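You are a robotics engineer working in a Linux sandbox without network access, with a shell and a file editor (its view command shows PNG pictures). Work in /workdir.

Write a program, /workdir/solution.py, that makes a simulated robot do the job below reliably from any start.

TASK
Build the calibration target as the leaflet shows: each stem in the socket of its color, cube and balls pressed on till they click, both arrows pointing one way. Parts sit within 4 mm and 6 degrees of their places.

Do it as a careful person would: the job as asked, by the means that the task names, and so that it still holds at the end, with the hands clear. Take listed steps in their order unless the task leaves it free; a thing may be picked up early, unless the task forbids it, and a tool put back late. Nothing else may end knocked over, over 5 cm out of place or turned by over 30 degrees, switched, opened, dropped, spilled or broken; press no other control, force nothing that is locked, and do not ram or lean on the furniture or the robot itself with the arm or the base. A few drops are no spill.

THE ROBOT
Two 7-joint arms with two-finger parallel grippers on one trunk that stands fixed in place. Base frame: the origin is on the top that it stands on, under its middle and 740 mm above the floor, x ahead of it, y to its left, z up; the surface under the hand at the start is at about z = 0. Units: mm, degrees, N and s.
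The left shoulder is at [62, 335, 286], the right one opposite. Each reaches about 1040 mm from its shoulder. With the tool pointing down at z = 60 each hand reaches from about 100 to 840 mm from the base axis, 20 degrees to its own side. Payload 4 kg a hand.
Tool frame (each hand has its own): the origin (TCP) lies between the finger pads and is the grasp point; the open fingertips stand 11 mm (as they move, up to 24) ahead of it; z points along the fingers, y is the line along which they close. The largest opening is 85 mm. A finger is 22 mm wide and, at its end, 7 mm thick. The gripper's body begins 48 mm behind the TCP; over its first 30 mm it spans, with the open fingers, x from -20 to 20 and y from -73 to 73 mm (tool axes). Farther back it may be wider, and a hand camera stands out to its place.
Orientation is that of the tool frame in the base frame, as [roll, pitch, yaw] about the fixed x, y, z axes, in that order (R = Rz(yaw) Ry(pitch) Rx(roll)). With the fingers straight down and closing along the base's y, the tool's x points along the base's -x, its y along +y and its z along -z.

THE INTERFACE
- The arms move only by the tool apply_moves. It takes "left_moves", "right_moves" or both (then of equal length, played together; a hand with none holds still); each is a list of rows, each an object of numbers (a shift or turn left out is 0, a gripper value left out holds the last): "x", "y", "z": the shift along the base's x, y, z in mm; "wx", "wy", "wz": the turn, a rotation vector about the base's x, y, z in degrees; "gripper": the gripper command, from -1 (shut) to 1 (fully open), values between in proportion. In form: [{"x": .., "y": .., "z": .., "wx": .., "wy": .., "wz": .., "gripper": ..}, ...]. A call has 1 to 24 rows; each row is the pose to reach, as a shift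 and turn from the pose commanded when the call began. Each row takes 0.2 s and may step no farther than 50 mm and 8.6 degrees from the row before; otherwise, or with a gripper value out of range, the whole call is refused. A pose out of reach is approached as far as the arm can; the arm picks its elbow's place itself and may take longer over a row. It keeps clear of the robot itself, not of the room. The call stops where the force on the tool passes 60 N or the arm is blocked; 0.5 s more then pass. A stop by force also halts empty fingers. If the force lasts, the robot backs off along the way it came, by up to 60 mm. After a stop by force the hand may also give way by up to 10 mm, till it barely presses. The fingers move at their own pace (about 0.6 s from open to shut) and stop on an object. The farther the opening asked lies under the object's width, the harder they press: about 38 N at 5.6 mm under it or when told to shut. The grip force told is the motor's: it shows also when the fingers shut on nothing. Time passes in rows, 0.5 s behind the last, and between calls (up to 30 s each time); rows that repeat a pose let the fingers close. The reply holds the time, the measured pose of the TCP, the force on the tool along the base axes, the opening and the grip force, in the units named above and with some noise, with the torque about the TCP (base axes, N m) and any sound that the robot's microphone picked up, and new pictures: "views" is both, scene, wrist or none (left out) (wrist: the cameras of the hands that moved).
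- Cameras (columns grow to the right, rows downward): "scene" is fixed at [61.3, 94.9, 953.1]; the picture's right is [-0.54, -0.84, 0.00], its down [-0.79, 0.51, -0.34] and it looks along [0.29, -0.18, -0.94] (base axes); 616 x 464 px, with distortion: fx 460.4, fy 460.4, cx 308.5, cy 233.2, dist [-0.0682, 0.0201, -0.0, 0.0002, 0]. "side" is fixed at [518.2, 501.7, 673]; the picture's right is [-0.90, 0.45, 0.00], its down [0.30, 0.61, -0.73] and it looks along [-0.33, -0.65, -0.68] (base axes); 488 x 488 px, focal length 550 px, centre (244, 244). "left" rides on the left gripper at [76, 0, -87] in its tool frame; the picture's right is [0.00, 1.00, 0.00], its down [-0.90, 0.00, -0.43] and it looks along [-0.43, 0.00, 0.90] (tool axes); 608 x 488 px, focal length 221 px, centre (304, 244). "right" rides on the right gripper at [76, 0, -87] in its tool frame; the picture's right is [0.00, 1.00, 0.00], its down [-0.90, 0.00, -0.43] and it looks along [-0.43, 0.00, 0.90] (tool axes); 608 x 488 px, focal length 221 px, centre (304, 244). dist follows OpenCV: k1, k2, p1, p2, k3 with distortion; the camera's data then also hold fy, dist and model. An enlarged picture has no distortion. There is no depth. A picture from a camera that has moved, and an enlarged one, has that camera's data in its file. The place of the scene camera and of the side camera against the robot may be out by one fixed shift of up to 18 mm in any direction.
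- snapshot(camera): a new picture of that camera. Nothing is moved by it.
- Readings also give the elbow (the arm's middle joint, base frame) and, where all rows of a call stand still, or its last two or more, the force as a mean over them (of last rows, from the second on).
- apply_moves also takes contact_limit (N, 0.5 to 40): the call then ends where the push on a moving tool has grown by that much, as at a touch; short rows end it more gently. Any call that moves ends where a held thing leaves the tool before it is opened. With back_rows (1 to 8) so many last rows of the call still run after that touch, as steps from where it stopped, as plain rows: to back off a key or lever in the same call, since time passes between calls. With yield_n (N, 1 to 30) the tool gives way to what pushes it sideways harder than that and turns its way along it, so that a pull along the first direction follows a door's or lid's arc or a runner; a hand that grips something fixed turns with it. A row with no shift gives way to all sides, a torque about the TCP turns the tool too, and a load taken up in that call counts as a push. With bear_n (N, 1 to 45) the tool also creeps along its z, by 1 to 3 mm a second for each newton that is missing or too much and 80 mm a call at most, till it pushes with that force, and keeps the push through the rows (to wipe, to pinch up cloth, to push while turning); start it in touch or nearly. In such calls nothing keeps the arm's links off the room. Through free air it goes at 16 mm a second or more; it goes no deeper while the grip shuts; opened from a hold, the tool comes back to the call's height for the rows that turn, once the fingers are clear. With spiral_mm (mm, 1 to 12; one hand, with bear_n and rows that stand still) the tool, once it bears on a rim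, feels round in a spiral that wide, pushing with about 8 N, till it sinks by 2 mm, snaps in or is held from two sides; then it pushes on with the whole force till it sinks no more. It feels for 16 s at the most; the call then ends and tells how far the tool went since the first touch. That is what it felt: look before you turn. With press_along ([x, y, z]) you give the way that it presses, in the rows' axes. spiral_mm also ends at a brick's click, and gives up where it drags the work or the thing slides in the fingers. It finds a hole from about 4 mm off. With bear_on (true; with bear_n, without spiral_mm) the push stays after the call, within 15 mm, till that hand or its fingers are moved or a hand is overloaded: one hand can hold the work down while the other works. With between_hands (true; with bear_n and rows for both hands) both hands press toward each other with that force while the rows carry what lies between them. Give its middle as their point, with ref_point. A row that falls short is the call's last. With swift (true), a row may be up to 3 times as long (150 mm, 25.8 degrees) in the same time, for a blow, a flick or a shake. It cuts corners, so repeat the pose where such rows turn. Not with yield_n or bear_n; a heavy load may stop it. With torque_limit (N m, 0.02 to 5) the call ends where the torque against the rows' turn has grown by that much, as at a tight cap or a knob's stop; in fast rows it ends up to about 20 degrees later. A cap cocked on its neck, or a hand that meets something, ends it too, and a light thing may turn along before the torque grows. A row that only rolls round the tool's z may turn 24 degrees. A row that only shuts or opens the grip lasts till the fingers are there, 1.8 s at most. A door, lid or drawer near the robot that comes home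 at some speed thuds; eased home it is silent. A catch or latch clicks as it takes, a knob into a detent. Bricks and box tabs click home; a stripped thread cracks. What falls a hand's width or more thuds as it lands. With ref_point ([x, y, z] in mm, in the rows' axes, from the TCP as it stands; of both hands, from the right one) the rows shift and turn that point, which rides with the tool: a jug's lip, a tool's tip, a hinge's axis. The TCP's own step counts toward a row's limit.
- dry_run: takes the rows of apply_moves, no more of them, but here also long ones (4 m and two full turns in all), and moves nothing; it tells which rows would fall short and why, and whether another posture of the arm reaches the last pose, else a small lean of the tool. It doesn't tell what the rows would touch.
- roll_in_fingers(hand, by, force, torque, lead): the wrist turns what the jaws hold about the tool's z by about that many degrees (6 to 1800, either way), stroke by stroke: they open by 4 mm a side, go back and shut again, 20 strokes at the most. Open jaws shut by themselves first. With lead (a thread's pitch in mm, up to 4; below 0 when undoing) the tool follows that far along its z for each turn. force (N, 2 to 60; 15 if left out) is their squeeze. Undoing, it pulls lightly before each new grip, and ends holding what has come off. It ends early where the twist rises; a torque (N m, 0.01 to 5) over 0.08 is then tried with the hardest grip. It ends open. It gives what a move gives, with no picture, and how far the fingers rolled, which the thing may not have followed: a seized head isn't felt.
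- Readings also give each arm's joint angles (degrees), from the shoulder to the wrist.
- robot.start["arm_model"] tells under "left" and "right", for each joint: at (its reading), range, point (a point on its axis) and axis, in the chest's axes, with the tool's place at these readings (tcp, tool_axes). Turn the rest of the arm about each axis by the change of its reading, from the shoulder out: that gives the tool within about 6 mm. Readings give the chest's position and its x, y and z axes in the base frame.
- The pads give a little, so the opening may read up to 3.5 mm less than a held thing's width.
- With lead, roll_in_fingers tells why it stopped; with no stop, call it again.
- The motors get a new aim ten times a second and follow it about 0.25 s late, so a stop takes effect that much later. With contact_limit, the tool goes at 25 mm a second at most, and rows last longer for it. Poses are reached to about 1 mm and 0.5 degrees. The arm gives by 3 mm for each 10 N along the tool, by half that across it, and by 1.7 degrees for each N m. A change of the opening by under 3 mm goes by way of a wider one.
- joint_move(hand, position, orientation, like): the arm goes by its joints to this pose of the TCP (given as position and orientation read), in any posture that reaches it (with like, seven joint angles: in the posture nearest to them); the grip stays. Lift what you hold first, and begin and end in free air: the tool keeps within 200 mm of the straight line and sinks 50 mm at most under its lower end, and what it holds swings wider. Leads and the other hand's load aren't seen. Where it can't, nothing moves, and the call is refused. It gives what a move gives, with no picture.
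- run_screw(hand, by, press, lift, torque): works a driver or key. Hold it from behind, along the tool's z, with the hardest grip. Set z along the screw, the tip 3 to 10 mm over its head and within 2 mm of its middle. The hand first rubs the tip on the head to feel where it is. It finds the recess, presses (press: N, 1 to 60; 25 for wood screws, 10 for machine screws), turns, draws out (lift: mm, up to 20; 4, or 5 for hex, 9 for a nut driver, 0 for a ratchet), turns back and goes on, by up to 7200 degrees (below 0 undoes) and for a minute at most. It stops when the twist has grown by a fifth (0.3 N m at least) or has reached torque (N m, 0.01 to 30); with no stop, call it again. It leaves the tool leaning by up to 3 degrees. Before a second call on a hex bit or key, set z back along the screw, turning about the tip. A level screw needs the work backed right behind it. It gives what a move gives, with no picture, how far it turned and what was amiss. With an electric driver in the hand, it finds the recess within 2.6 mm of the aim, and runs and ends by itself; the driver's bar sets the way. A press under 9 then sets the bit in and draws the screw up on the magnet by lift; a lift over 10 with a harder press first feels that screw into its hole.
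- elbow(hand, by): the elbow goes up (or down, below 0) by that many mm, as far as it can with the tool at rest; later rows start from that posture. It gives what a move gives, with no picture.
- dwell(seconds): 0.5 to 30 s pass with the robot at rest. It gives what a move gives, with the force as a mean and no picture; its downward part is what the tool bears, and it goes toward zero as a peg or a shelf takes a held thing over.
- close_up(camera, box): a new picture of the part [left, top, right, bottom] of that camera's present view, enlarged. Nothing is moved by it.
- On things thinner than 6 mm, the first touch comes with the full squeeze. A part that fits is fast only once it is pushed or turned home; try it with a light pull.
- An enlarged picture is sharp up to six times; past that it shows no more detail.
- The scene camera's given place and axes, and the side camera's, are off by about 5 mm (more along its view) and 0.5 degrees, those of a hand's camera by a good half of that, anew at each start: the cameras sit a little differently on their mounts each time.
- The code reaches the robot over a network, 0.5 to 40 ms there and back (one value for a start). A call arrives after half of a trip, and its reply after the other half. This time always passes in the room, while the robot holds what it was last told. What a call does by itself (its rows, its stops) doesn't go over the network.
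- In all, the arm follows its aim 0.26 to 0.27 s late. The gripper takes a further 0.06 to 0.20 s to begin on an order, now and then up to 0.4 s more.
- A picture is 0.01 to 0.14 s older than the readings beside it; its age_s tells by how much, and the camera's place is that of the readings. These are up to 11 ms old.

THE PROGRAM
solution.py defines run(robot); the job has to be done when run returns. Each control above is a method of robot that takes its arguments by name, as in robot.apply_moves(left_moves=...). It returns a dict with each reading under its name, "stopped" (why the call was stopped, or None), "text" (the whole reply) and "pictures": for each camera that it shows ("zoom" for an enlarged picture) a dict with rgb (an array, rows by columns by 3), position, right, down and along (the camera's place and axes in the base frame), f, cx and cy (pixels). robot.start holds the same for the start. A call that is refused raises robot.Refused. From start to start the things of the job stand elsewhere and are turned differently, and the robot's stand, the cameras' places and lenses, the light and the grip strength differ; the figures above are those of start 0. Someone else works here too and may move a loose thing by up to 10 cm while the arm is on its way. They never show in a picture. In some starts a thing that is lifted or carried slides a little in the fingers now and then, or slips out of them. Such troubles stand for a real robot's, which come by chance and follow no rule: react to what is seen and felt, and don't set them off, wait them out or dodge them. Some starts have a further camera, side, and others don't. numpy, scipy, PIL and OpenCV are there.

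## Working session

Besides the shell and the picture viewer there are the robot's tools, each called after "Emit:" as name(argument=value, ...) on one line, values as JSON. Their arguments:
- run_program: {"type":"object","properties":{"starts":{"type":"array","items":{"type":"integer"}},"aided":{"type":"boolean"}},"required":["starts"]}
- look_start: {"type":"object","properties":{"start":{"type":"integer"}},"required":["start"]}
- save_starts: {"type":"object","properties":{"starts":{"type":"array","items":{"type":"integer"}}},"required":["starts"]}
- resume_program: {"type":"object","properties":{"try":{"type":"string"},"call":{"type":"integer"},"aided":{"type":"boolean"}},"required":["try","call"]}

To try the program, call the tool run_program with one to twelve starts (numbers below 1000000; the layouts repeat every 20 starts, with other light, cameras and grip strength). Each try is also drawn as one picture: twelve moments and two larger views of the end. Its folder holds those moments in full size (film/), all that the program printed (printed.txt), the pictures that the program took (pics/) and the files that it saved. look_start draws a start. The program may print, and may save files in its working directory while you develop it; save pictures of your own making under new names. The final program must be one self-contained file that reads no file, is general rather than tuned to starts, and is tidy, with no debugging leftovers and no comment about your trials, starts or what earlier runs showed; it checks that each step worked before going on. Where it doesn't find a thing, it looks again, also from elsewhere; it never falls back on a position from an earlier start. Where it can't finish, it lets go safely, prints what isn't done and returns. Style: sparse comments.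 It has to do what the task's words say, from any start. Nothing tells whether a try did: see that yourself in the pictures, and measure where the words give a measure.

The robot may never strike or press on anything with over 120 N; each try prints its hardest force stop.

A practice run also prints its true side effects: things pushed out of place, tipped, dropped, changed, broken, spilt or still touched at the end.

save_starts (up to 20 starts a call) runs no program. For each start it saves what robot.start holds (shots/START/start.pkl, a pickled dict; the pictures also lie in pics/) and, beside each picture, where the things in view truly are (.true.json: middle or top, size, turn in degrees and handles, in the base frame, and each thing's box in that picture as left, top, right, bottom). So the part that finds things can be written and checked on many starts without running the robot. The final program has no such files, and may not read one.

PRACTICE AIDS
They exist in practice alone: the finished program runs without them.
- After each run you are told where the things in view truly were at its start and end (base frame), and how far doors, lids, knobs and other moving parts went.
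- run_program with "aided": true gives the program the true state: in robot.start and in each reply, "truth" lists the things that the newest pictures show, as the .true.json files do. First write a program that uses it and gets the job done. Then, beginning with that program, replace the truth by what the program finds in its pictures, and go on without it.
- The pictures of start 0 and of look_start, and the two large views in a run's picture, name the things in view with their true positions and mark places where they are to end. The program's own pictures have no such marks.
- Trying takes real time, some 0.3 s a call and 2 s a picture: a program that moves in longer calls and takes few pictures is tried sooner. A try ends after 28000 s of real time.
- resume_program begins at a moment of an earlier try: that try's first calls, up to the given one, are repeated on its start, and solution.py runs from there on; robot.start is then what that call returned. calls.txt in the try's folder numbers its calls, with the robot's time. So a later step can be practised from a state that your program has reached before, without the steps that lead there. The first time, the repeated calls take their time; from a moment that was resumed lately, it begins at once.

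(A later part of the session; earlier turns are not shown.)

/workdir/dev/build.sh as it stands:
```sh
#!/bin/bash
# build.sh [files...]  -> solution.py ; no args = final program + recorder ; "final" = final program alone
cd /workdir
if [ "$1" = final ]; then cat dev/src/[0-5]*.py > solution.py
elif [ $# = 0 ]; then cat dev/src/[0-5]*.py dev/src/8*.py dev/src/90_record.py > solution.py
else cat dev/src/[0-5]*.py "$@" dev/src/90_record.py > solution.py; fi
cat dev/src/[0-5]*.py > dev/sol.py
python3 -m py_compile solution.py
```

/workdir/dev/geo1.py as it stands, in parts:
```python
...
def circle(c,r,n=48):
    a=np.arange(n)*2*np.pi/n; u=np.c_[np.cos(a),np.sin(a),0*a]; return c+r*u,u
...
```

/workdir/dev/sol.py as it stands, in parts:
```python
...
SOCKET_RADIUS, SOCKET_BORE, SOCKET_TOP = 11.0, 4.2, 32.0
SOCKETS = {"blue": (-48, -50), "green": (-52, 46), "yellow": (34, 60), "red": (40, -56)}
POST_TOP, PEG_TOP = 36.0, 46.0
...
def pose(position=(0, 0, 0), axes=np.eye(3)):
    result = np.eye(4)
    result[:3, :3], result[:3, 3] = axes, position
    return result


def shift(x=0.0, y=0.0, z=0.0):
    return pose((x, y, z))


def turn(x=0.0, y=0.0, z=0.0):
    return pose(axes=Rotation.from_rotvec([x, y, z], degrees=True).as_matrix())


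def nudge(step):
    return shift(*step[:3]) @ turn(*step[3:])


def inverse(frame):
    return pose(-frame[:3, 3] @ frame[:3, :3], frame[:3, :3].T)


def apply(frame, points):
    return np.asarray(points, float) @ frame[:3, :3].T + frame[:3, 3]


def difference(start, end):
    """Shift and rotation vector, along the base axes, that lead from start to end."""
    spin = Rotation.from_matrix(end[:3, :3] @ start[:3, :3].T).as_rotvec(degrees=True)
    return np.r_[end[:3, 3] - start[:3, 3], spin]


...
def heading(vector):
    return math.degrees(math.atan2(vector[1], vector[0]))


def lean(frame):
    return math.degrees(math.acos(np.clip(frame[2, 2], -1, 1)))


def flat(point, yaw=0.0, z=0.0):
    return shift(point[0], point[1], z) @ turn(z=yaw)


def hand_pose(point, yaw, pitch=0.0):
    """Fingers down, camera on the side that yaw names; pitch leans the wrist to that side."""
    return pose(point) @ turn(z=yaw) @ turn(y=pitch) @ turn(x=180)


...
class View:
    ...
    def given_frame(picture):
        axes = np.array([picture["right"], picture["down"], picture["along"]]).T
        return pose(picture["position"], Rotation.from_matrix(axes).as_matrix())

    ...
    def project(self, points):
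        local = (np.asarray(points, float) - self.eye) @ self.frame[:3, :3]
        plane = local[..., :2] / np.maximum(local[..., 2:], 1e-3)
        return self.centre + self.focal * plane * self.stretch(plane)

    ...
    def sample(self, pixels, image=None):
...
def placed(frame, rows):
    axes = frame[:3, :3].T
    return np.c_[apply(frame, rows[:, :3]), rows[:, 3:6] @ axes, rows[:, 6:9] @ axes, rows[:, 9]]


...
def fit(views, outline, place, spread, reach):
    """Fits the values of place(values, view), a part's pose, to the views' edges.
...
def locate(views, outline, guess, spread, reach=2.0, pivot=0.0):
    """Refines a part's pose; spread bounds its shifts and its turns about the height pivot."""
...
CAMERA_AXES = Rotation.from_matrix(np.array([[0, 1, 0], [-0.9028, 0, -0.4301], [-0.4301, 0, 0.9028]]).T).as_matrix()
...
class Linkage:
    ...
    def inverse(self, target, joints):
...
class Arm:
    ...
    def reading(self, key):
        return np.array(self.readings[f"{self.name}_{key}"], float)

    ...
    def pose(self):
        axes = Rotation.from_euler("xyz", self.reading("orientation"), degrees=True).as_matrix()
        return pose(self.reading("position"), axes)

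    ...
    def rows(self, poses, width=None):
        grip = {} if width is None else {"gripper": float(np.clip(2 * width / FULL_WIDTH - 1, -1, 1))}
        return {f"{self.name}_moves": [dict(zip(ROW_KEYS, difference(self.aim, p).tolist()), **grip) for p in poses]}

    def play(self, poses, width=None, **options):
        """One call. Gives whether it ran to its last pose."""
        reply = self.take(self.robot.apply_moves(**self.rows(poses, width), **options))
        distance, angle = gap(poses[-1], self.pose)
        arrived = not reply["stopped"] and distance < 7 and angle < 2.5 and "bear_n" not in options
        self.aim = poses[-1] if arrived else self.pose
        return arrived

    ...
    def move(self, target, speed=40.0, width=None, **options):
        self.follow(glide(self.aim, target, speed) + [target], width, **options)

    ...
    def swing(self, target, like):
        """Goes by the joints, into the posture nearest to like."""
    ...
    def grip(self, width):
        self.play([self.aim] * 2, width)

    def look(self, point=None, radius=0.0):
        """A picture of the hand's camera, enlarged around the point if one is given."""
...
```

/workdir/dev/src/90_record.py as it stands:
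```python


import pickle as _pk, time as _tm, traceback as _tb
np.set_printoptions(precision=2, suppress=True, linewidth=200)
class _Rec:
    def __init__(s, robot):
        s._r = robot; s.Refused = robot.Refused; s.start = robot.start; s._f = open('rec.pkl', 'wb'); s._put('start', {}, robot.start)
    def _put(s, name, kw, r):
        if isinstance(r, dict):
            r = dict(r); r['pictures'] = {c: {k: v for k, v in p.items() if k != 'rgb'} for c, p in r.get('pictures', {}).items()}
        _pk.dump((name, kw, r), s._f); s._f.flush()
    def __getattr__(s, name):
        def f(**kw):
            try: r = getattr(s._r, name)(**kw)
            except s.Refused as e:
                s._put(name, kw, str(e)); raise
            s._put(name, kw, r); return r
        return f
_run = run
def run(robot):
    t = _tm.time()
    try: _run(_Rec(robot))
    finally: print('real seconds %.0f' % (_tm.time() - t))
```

```bash
cd /workdir; head -c 2500 $(ls -d runs/* | tail -1)/printed.txt
```

```text
[ -7.1    1.25   2.12  91.84  -0.04  86.9  189.2 ]
[-6.12  1.21  3.15 91.87 -0.06 86.91 99.24]
True [ 3.9  1.  13.3 92.2 -0.3 86.8 99.3] 9.1 [ 0.1 -0.2 -0.2 -0.1 -0.1  0.2]
[ -7.07   1.28   2.1   91.8   -0.03  86.91 189.18]
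[-6.07  1.25  3.11 91.83 -0.05 86.91 99.2 ]
True [-8.5  1.1  0.7 91.9 -0.1 86.8 99.1] 11.9 [-0.5 -0.1  0.2  0.1 -0.2 -0.1]
['stopped', 'text', 'taken', 'truth', 'pictures'] taken
move [0.85 0.34 0.8  0.25 0.16 0.13] [ 25.   18.1  -2.7 131.6   1.1  30.3 -85.4] 17.4
  fix 0 [-1.35 -0.86 -0.9 ] [-0.25 -0.46 -0.4 ] [0.65 0.64 0.6 ] [ 0.35  0.94 -0.3 ]
  down [ 0.65 -0.56 -0.7 ] [-0.15  0.04  0.4 ] [-1.05  0.44 -1.1 ] [0.05 0.24 0.  ]
move [-0.19 -0.05 -0.76  0.    0.   -0.11] [ 15.5  26.1 -36.8 109.2  19.8  51.1   9. ] 34.1
  fix 1 [ 1.11 -0.05  0.44] [-0.79  0.75 -0.06] [-0.39 -0.75 -0.06] [0.31 0.15 1.14]
  down [ 0.11 -0.15  0.54] [0.01 0.55 0.64] [0.21 0.35 0.24] [0.31 0.35 0.14]
move [ 0.65  0.69 -0.49  0.04  0.14  0.01] [  43.1   16.2   -6.1  113.3    2.1   50.6 -109.8] 47.8
  fix 0 [-0.85  0.19  0.31] [ 0.55 -0.71  0.51] [-0.25  0.09  0.01] [0.85 0.69 0.01]
  down [ 1.05  0.49 -0.29] [ 0.65 -0.21 -0.39] [ 0.35 -0.41  0.81] [-0.65  0.39 -0.39]
move [-1.83  0.88  0.43  0.    0.   -0.12] [ -9.2  12.9 -30.1 122.1   8.8  47.  -54.7] 62.4
  fix 1 [ 0.37 -0.12  0.43] [ 1.17 -0.72 -0.67] [1.17 1.88 0.53] [-1.53 -0.62 -0.67]
  down [-1.13 -0.82 -1.07] [-1.53 -2.02 -1.37] [-0.13 -1.22 -0.27] [-0.13 -1.42  0.63]
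move [ 0.73  0.81 -0.07 -0.03  0.1   0.02] [  4.4  25.6 -37.1 118.1  22.2  43.2 -39.2] 73.9
  fix 0 [-1.17  0.31  0.83] [ 0.23 -0.39  1.03] [ 1.03 -1.19 -1.77] [-0.47  1.71  0.83]
  down [-0.67  0.91  0.53] [-0.47  0.91  0.33] [-0.07  1.61 -0.17] [-0.67  0.71  0.03]
move [ 0.9   0.54  0.44  0.06  0.08 -0.09] [-32.1  -8.2 -58.4 140.1 -10.   44.7  37.6] 89.0
  fix 1 [ 0.2   0.54 -0.16] [-0.3  -0.56  0.14] [-0.3  -0.56  0.14] [ 0.3   0.54 -0.26]
  down [ 0.    0.64 -0.56] [-1.    1.04 -0.26] [0.8  1.34 0.44] [-0.1   0.74  0.14]
move [ 0.83  1.06  2.08 -0.18 -0.09 -0.15] [-22.9  16.8 -66.4 119.7  19.1  55.   62.6] 100.9
  fix 0 [ 0.03 -0.84 -1.02] [-0.47  0.06 -1.02] [ 0.03  0.56 -0.32] [-0.07 -0.24  0.78]
  down [-0.07 -0.24  0.58] [-0.17 -1.14  0.48] [-0.47 -0.94  2.08] [-0.17 -0.74  1.18]
move [0.7  0.11 0.76 0.1  0.02 0.09] [ 12.7  17.8 -31.9 117.3  12.4  48.2 -41.6] 117.2
  fix 1 [ 0.5  -0.09 -0.44] [-0.4   0.41 -0.44] [-0.7  -0.49  0.56] [ 0.6  -0.09  0.26]
  down [ 0.7   1.21 -0.14] [ 0.2   0.31 -0.34] [ 0.2   0.11 -0.54] [ 0.3  -0.6
```

```bash
cd /workdir
cd dev; cat > viz.py <<'EOF'
import sys,pickle,os
from sol import *
from PIL import Image
np.set_printoptions(precision=2,suppress=True,linewidth=200)
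def overlay(view,rows,out=None,col=(255,0,255),s=1):
    im=cv2.resize(view.rgb,None,fx=s,fy=s,interpolation=cv2.INTER_CUBIC) if out is None else out
    im=im.copy()
    for u in view.project(rows[:,:3]):
        if np.abs(u).max()<5000: cv2.circle(im,tuple(np.round(((u+.5)*s-.5)*8).astype(int)),8,col,-1,cv2.LINE_AA,3)
    return im
def show(view,outline,T,**k): return overlay(view,placed(T,outline(apply(inverse(T),view.eye))),**k)
def sheet(ims,cols=3,name='m.png',scale=1):
    if scale!=1: ims=[cv2.resize(i,None,fx=scale,fy=scale,interpolation=cv2.INTER_AREA) for i in ims]
    w=max(i.shape[1] for i in ims);h=max(i.shape[0] for i in ims)
    W=np.zeros((h*((len(ims)+cols-1)//cols),w*cols,3),np.uint8)
    for k,i in enumerate(ims): W[k//cols*h:k//cols*h+i.shape[0],k%cols*w:k%cols*w+i.shape[1]]=i
    Image.fromarray(W).save('/workdir/dev/'+name)
def oldview(f,m):
    d=pickle.load(open(f,'rb'));c=d['pic'];tool=pose(d['pose'][d['cam']][0],View.given_frame(c)[:3,:3]@CAMERA_AXES.T)
    v=View(c,tool@shift(76.3+m[0],m[1],-86.7+m[2])@turn(*m[3:])@pose(axes=CAMERA_AXES)); v.tool=tool; return v
EOF
cat > t1.py <<'EOF'
from viz import *
import sol
ML=np.array([2.04,2.61,-0.42,0.29,0.01,-0.04]); MR=np.array([-1.65,1.6,3.5,0,.11,-.5])
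o=[]
v=oldview('runs/006_start15/cubez0.pkl',MR)
T,s=locate([v],cube_outline,flat((143,38),25),[3,3,0,0,0,3],3);print(T[:3,3],heading(T[:3,0]),s);o.append(show(v,cube_outline,T))
g=np.stack(np.meshgrid(np.arange(-24,24,.1),np.arange(24,-24,-.1),[40.]),-1)[:,:,0]
im=v.sample(v.project(apply(T,g))).astype(np.uint8);im[40::50]=(255,0,0);im[:,40::50]=(255,0,0);o.append(im)
v=oldview('runs/006_start15/cubez1.pkl',MR)
T,s=locate([v],cube_outline,v.tool@shift(0,0,30)@turn(x=180)@turn(z=-90),[3,3,3,3,3,3],3,20);print(inverse(v.tool)@T,s);o.append(show(v,cube_outline,T))
for n in ('ballz0','ballz1'):
    v=oldview(f'runs/006_start15/{n}.pkl',MR)
    T,s=locate([v],ball_outline,flat((269,-70)),[3,3,3,0,0,0],3);print(T[:3,3],s);o.append(show(v,ball_outline,T))
v=oldview('runs/006_start15/ballz2.pkl',MR)
T,s=locate([v],ball_outline,v.tool@shift(-2,0,26)@turn(x=180),[3,3,3,3,3,0],2,18.5);print(inverse(v.tool)@T,s);o.append(show(v,ball_outline,T))
vs=[oldview(f'runs/007_start15/sz{k}.pkl',ML) for k in (0,2,3,4)]
f=partial(stem_outline,124,above=23)
T,s=locate(vs,f,flat((313,358),0,6),[3,3,3,1,1,0],2,100);print(T,s);o+=[show(v,f,T) for v in vs[1:]]
sheet(o)
EOF
python3 t1.py
```

```text
[143.1   38.17   0.  ] 25.715546814921908 0.7914110429447853
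[[ 0.01  1.   -0.   -0.46]
 [ 1.   -0.01  0.   -0.07]
 [ 0.   -0.   -1.   29.52]
 [ 0.    0.    0.    1.  ]] 0.9877300613496932
[269.24 -70.07  -0.53] 0.989247311827957
[269.04 -70.36  -0.18] 0.9528301886792453
[[ 1.   -0.   -0.01 -1.78]
 [ 0.   -1.    0.01 -0.2 ]
 [-0.01 -0.01 -1.   26.44]
 [ 0.    0.    0.    1.  ]] 0.9158878504672897
[[  1.     0.     0.   312.85]
 [  0.     1.    -0.   358.68]
 [ -0.     0.     1.     6.44]
 [  0.     0.     0.     1.  ]] 0.6974789915966386
```

View /workdir/dev/m.png

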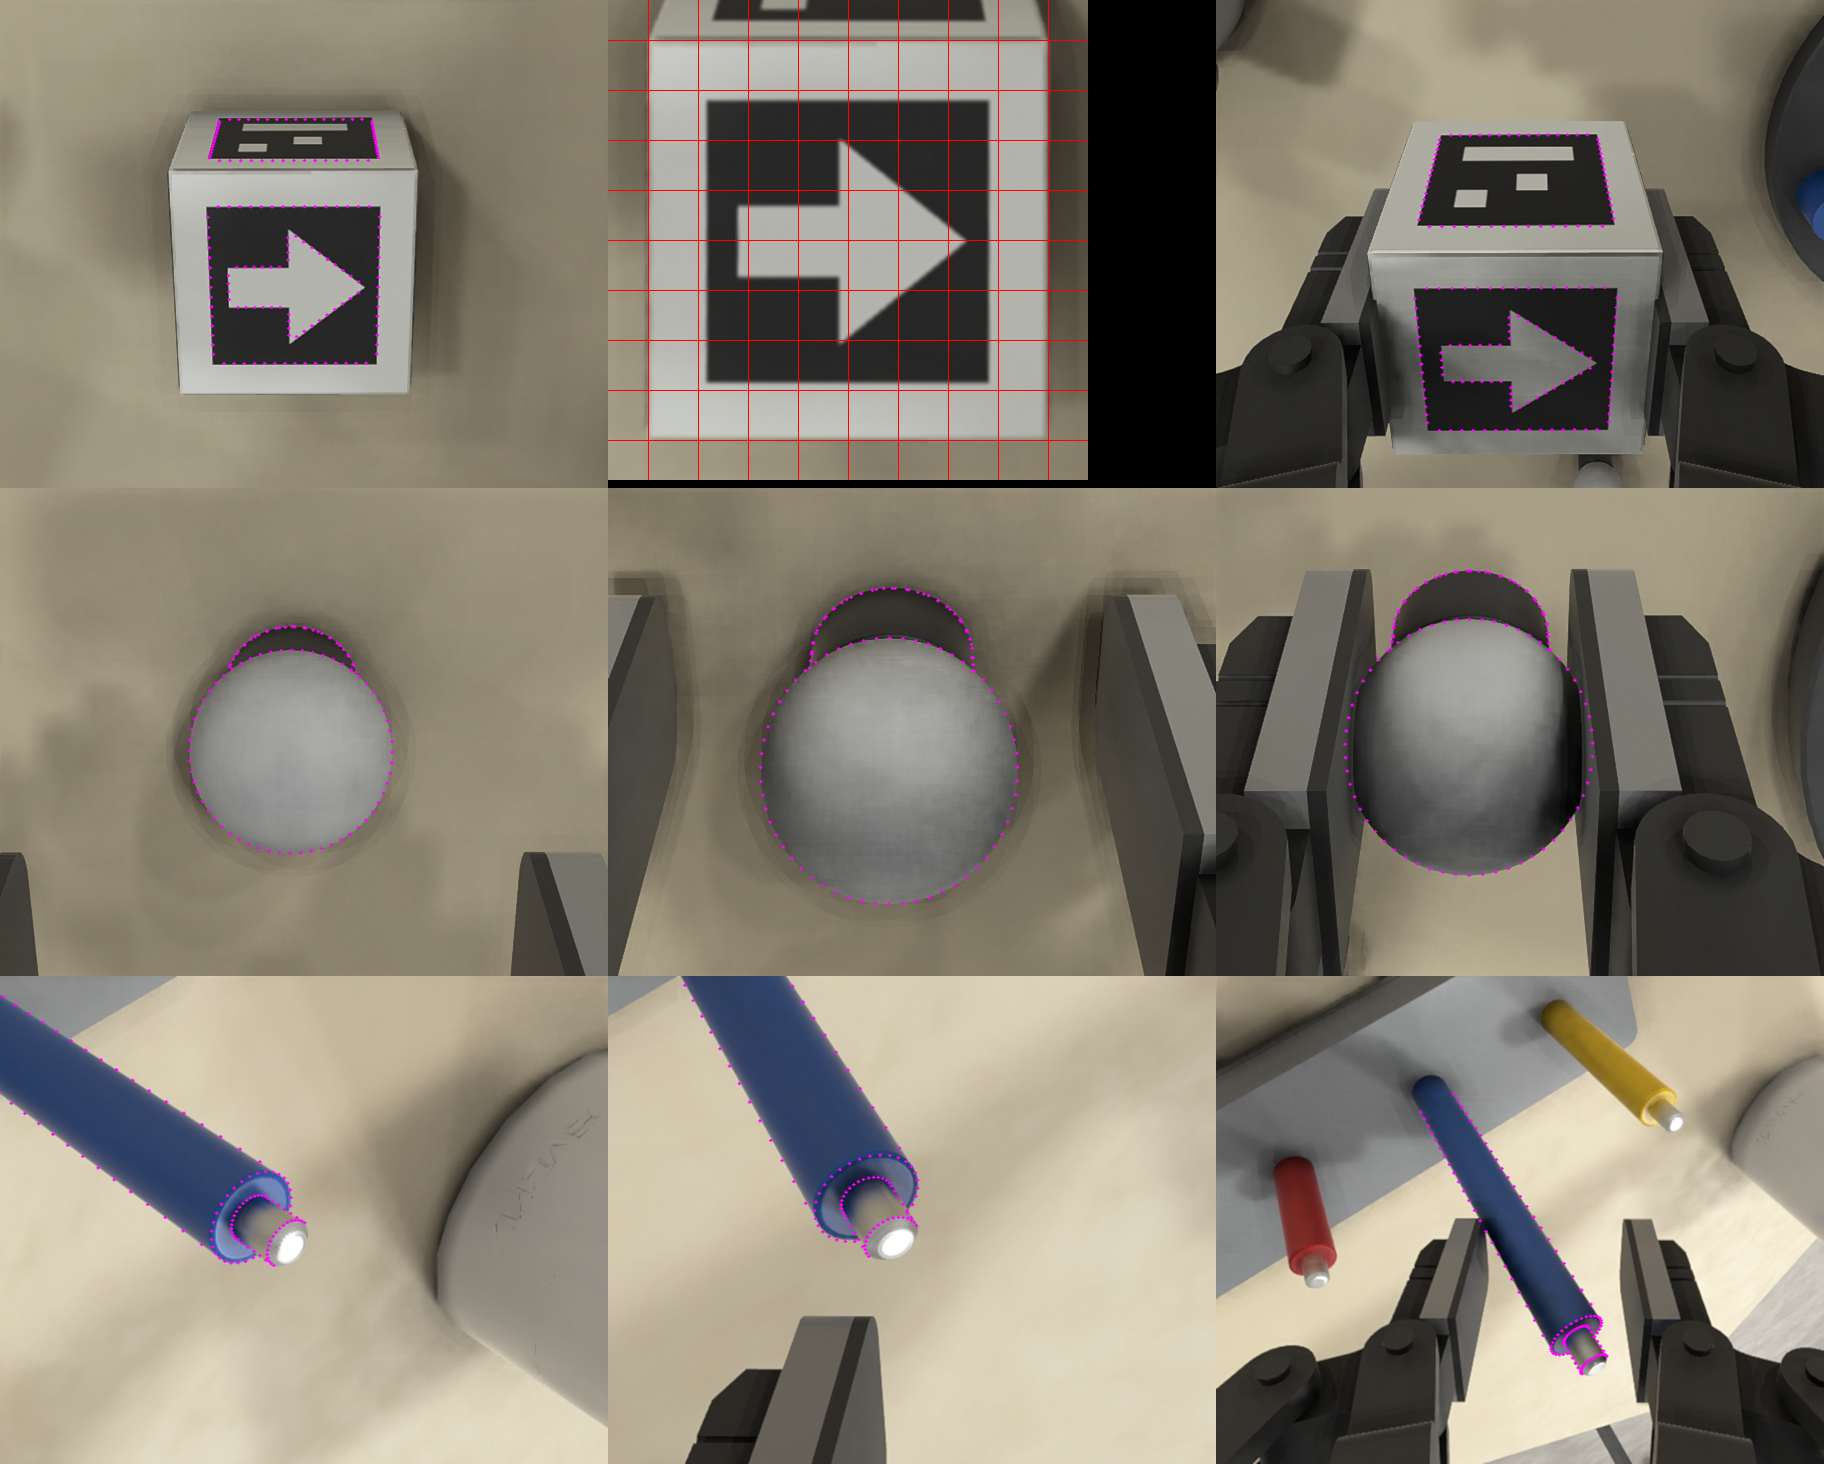

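```bash
cd /workdir
cat > dev/xl2.py <<'EOF'
from PIL import Image
import pickle
def keep(name,v):
    pickle.dump(dict(rgb=v.rgb,f=v.focal[0],cx=v.centre[0]+.5,cy=v.centre[1]+.5,frame=v.frame),open(name+'.pkl','wb')); return v
def rep(a,t=''):
    rd=a.readings
    extra=[l for l in rd['text'].split('\n') if not l.startswith(('time','left_','right_','chest','left joints','right joints'))]
    print(t,rd['time'],a.pose[:3,3],'F',a.reading('wrist_force'),'M',a.reading('moment'),'w',a.width,extra)
def calibrate(a,guess,yaws):
    views=[]
    for yaw,off in zip(yaws,((0,0),(-70,0),(-30,40))):
        a.move(hand_pose(guess[:3,3]+(0,0,120),yaw)@shift(*off))
        views.append(a.look(guess[:3,3]+20*Z,105))
    def place(x,v): return v.frame@inverse(nudge(x[:6]))@inverse(v.frame)@guess@shift(*x[6:8])@turn(z=x[8])
    x,s=fit(views,base_outline,place,[5,5,5,.6,.6,.6,10,10,5],6)
    a.mount=a.mount@nudge(x[:6]); print('calib',x,s)
    return guess@shift(*x[6:8])@turn(z=x[8])
def settle(a,T):
    a.move(T,10)
    for k in range(3):
        e=difference(a.pose,T)[:3]
        if np.hypot(*e[:2])<.45: break
        a.play([pose(.6*e)@a.aim]*2)
    print('settled',difference(T,a.pose))
def setup(robot):
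    rd=dict(robot.start)
    L,R=Arm(robot,'left',rd),Arm(robot,'right',rd)
    for a in (L,R): a.move(shift(z=380-a.pose[2,3])@a.pose)
    for a in (L,R): park(a)
    TT={}
    for t in robot.start['truth']: TT.setdefault(t['name'],[]).append(t)
    return L,R,TT
def park(a):
    T=hand_pose([380,a.side*380,380],-a.side*90); a.swing(T,[0,1,0,92,0,87,99])
EOF
cat > dev/e6.py <<'EOF'
def run(robot):
    L,R,TT=setup(robot)
    t=TT['target base'][0]; B=flat(t['centre'],t['yaw']-90)
    a=R
    a.move(hand_pose(B[:3,3]+(0,0,250),130))
    B=calibrate(a,B,(130,45,-40)); print(B[:3,3],heading(B[:3,0]))
    keep('post',a.look(B[:3,3]+35*Z,20))
    t=TT['code cube'][0]; C=flat(t['centre'],t['yaw']-90)
    a.move(hand_pose(B[:3,3]+(0,0,150),25))
    a.move(hand_pose(C[:3,3]+(0,0,120),25),width=65)
    C,s=locate([a.look(C[:3,3]+20*Z,40)],cube_outline,C,[3,3,0,0,0,3],3); print('cube',C[:3,3],heading(C[:3,0]),s)
    G=hand_pose(C[:3,3]+(0,0,32),heading(C[:3,0]))
    a.move(shift(z=40)@G); a.move(G,10); a.grip(0); rep(a,'grip')
    H=inverse(a.pose)@C
    a.move(shift(z=60)@G,20)
    S=B@shift(z=PEG_TOP)
    a.move(shift(z=20)@S@inverse(H))
    T,s=locate([keep('cubein',a.look(apply(a.pose@H,20*Z),40))],cube_outline,a.pose@H,[2,2,2,2,2,2],2,20); print('inhand',difference(a.pose@H,T),s)
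    H=inverse(a.pose)@T
    settle(a,shift(z=3)@S@inverse(H))
    for k in range(14):
        a.play([shift(z=-.75)@a.aim,shift(z=-1.5)@a.aim,shift(z=-1.5)@a.aim,shift(z=-1.5)@a.aim]); rep(a,'cube %s'%(inverse(B)@a.pose@H)[:3,3])
        if abs(a.reading('wrist_force')[2])>35: break
    a.play([shift(z=2)@a.aim]*2)
    a.grip(65); a.move(shift(z=100)@a.aim)
    T,s=locate([keep('cubeon',a.look(B[:3,3]+55*Z,40))],cube_outline,B@shift(z=35),[2,2,3,2,2,2],2,20); print('seated',difference(B,T),s)
    a.move(shift(z=120)@a.aim)
    zz=np.array([0,1,-.3]);zz/=np.linalg.norm(zz); y=np.cross(zz,[0,0,1]);y/=np.linalg.norm(y)
    print(a.swing(pose([300,-230,280],np.array([np.cross(y,zz),y,zz]).T),[-66.05,32.6,-35.77,129.82,137.07,-74.42,-30.11]))
    a=L
    a.move(hand_pose(B[:3,3]+(0,0,250),-130))
    B=calibrate(a,B,(-130,-45,40)); print(B[:3,3],heading(B[:3,0]))
    a.move(shift(z=120)@a.aim)
    t=TT['blue stem'][0]; C=flat(t['centre'],0,6)
    a.move(hand_pose(C[:3,3]+(0,0,230),50),width=35)
    a.move(hand_pose(C[:3,3]+(0,0,170),50))
    f=partial(stem_outline,124,above=23)
    C,s=locate([keep('stem0',a.look(C[:3,3]+90*Z,40))],f,C,[3,3,0,.3,.3,0],3); print('stem',C[:3,3],lean(C),s)
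    G=hand_pose(C[:3,3]+(0,0,106),50)
    a.move(G,10); a.grip(0); rep(a,'grip')
    H=inverse(a.pose)@C
    a.move(shift(z=30)@G,5); rep(a,'out')
    a.move(shift(z=150)@G)
    a.move(hand_pose([300,-70,330],0)); keep('side0',R.look(apply(a.pose@H,10*Z),15)); keep('side1',R.look(apply(a.pose@H,60*Z),70));keep('side2',R.look(apply(a.pose@H,115*Z),15))
    pickle.dump(a.pose@H,open('stempose.pkl','wb'))
    S=B@shift(*SOCKETS['blue'],SOCKET_TOP)
    a.move(hand_pose(S[:3,3]+(0,0,106+60),0))
    T,s=locate([keep('stemin',a.look(apply(a.pose@H,70*Z),60))],partial(stem_outline,124),a.pose@H,[2,2,2,1,1,0],2,100); print('inhand',difference(a.pose@H,T),s)
    H=inverse(a.pose)@T
    A=hand_pose(S[:3,3],0); A=pose(S[:3,3]-(A@H)[:3,3])@A
    settle(a,shift(z=3)@A)
    for k in range(18):
        a.play([shift(z=-.75)@a.aim,shift(z=-1.5)@a.aim,shift(z=-1.5)@a.aim,shift(z=-1.5)@a.aim]); rep(a,'stem %s'%((a.pose@H)[:3,3]-S[:3,3]))
        if abs(a.reading('wrist_force')[2])>25: break
    a.play([shift(z=2)@a.aim]*2)
    a.grip(35); a.move(shift(z=70)@a.aim,20)
    P,s=locate([keep('stemon',a.look(S[:3,3]+90*Z,30))],f,S@shift(z=-16),[1,1,2,1,1,0],2); print('seated',difference(S,P),apply(P,124*Z)-S[:3,3],s)
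    a.move(shift(z=100)@a.aim); park(a)
    a=R; park(a)
    C=flat((269,-70))
    a.move(hand_pose(C[:3,3]+(0,0,200),45),width=47); a.move(hand_pose(C[:3,3]+(0,0,80),45))
    C,s=locate([a.look(C[:3,3]+16*Z,20)],ball_outline,C,[3,3,0,0,0,0],3); print('ball',C[:3,3],s)
    G=hand_pose(C[:3,3]+(0,0,27),45)
    a.move(G,10); a.grip(0); rep(a,'grip')
    H=inverse(a.pose)@C
    a.move(shift(z=175)@G)
    S=flat(apply(P,124*Z),0,140)
    a.move(shift(z=30)@S@inverse(H))
    T,s=locate([keep('ballin',a.look(apply(a.pose@H,16*Z),20))],ball_outline,a.pose@H,[2,2,2,3,3,0],2,18.5); print('inhand',difference(a.pose@H,T),s)
    H=inverse(a.pose)@T
    P2,s=locate([keep('pin',a.look(S[:3,3]-10*Z,20))],f,P,[1,1,.3,.5,.5,0],2); print('pin',apply(P2,124*Z)-S[:3,3],s)
    settle(a,shift(z=3)@S@inverse(H))
    for k in range(14):
        a.play([shift(z=-.75)@a.aim,shift(z=-1.5)@a.aim,shift(z=-1.5)@a.aim,shift(z=-1.5)@a.aim]); rep(a,'ball %s'%((a.pose@H)[:3,3]-S[:3,3]))
        if abs(a.reading('wrist_force')[2])>30: break
    a.play([shift(z=2)@a.aim]*2)
    a.grip(47); a.move(shift(z=40)@a.aim,20)
    T,s=locate([keep('ballon',a.look(S[:3,3]+10*Z,20))],ball_outline,S@shift(z=-8),[2,2,3,2,2,0],3,18.5); print('seated',difference(S,T),s)
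EOF
dev/build.sh dev/xl2.py dev/e6.py
```

```text
(no output)
```

Emit:
run_program(starts=[15], aided=true)

```text
start 15: the program crashed; ended at 200 s after 121 calls; force stops 0; side effects: none; picture: runs/009_start15/film.png
truly, at the start (base frame, mm): target base middle [329.0, 75.0, 23.0], turned 87.0 degrees; green stem middle [377.0, 435.0, 58.0], turned -130.0 degrees; red stem middle [345.0, 397.0, 38.0], turned -130.0 degrees; blue stem middle [313.0, 358.0, 68.0], turned -130.0 degrees; yellow stem middle [281.0, 320.0, 48.0], turned -130.0 degrees; marker ball middle [403.0, -112.0, 16.0], turned -24.0 degrees; marker ball middle [276.0, -161.0, 16.0], turned -44.0 degrees; marker ball middle [185.0, 173.0, 16.0], turned 53.0 degrees; marker ball middle [269.0, -70.0, 16.0], turned -22.0 degrees; code cube middle [143.0, 38.0, 20.0], turned 115.0 degrees; leaflet middle [556.0, 44.0, 133.0], turned -87.0 degrees; stem holder middle [329.0, 377.0, 11.0], turned -130.0 degrees; pen pot middle [555.0, 500.0, 49.0], turned -90.0 degrees; notebook middle [555.0, -320.0, 7.0], turned -96.0 degrees
truly, at the end (base frame, mm): target base middle [329.0, 75.0, 23.0], turned 87.0 degrees; green stem middle [377.0, 435.0, 58.0], turned -130.0 degrees; red stem middle [345.0, 397.0, 38.0], turned -130.0 degrees; blue stem middle [278.0, 27.0, 78.0], turned 180.0 degrees; yellow stem middle [281.0, 320.0, 48.0], turned -130.0 degrees; marker ball middle [403.0, -112.0, 16.0], turned -24.0 degrees; marker ball middle [276.0, -161.0, 16.0], turned -44.0 degrees; marker ball middle [185.0, 173.0, 16.0], turned 53.0 degrees; marker ball middle [278.0, 27.0, 148.0], turned -23.0 degrees; code cube middle [329.0, 75.0, 54.0], turned 87.0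 degrees; leaflet middle [556.0, 44.0, 133.0], turned -87.0 degrees; stem holder middle [329.0, 377.0, 11.0], turned -130.0 degrees; pen pot middle [555.0, 500.0, 49.0], turned -90.0 degrees
 [-0.8 -0.4  0.6] M [0.02 0.01 0.  ] w 23.7 []
inhand [-0.24  0.29  0.32  0.26 -0.02  0.  ] 0.8846153846153846
pin [ 0.44 -0.31 -1.39] 0.9008264462809917
settled [ 0.02 -0.43  0.02  0.26 -0.02  0.  ]
ball [ 0.03 -0.3   2.82] 178.6 [277.5  26.9 170.3] F [1.1 0.1 0.3] M [-0.01 -0.02  0.  ] w 23.7 []
ball [ 0.33 -0.1   1.02] 179.9 [277.8  27.1 168.5] F [-0.9 -0.3 -0.5] M [ 0.01 -0.02  0.01] w 23.7 []
ball [ 0.33 -0.3  -0.48] 181.2 [277.8  26.9 167. ] F [ 0.4  1.  -0.2] M [ 0.02  0.   -0.03] w 23.7 []
ball [ 0.73  0.5  -1.58] 182.6 [278.2  27.7 165.9] F [ 0.6 -0.2 -0.1] M [ 0.02 -0.03 -0.02] w 23.7 []
ball [ 0.73  0.5  -2.88] 183.9 [278.2  27.7 164.6] F [ 0.3  0.6 -0.9] M [-0.02 -0.01  0.01] w 23.7 []
ball [ 0.33  0.2  -4.28] 185.3 [277.8  27.4 163.2] F [ 0.3  0.3 -0.3] M [ 0.    0.01 -0.02] w 23.7 []
ball [ 0.33  0.1  -6.58] 186.7 [277.8  27.3 160.9] F [ 0.  -0.6  0.1] M [-0.01  0.03 -0.01] w 23.7 []
ball [ 0.03 -0.67 -7.68] 188.0 [277.4  26.5 159.8] F [1.6 0.4 1.5] M [ 0.01 -0.1  -0.01] w 23.7 ['heard: snap']
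ball [-0.27 -0.44 -7.68] 189.3 [277.1  26.8 159.8] F [ 0.8 -1.6  5.4] M [-0.08 -0.12 -0.04] w 23.7 []
ball [ 0.16 -0.34 -7.78] 190.7 [277.6  26.9 159.7] F [ 0.1 -0.3  7.2] M [-0.06 -0.01  0.  ] w 23.7 []
ball [ 0.3  -0.2  -7.78] 192.0 [277.7  27.  159.7] F [ 0.2 -2.  10.3] M [-0.1  -0.02  0.  ] w 23.7 []
ball [ 1.26  0.83 -7.68] 193.4 [278.6  28.1 159.8] F [-0.8  0.5 14.5] M [-0.07  0.01 -0.01] w 23.7 []
ball [ 1.46  1.23 -7.68] 194.7 [278.8  28.5 159.8] F [-0.1 -1.1 15.5] M [-0.06 -0.02  0.06] w 23.7 []
ball [ 1.6   1.37 -7.68] 196.1 [278.9  28.6 159.8] F [ 0.3 -0.2 18.9] M [-0.07 -0.01  0.02] w 23.7 []
real seconds 180
Traceback (most recent call last):
  File "solution.py", line 655, in run
    try: _run(_Rec(robot))
         ~~~~^^^^^^^^^^^^^
  File "solution.py", line 632, in run
    a.grip(47); a.move(shift(z=40)@a.aim,20)
                ~~~~~~^^^^^^^^^^^^^^^^^^^^^^
  File "solution.py", line 488, in move
    self.follow(glide(self.aim, target, speed) + [target], width, **options)
    ~~~~~~~~~~~^^^^^^^^^^^^^^^^^^^^^^^^^^^^^^^^^^^^^^^^^^^^^^^^^^^^^^^^^^^^^
  File "solution.py", line 485, in follow
    raise Trouble(f"the {self.name} arm stopped short: {self.readings['stopped']}")
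<run_path>.Trouble: the right arm stopped short: None
```

```bash
cd /workdir; ls dev dev/src runs
```

```text
dev:
build.sh
e1.py
e2.py
e3.py
e4.py
e5.py
e6.py
geo1.py
geo2.py
geo3.py
geo4.py
kin.py
m.png
mont.py
runs
scenes0.png
scenes12.png
scenes18.png
scenes6.png
shots
sol.py
src
t1.py
viz.py
xl2.py
xlib.py

dev/src:
00_head.py
10_vision.py
20_arm.py
90_record.py

runs:
002_start15
003_start15
004_start15
005_start15
006_start15
007_start15
008_start15
009_start15
```

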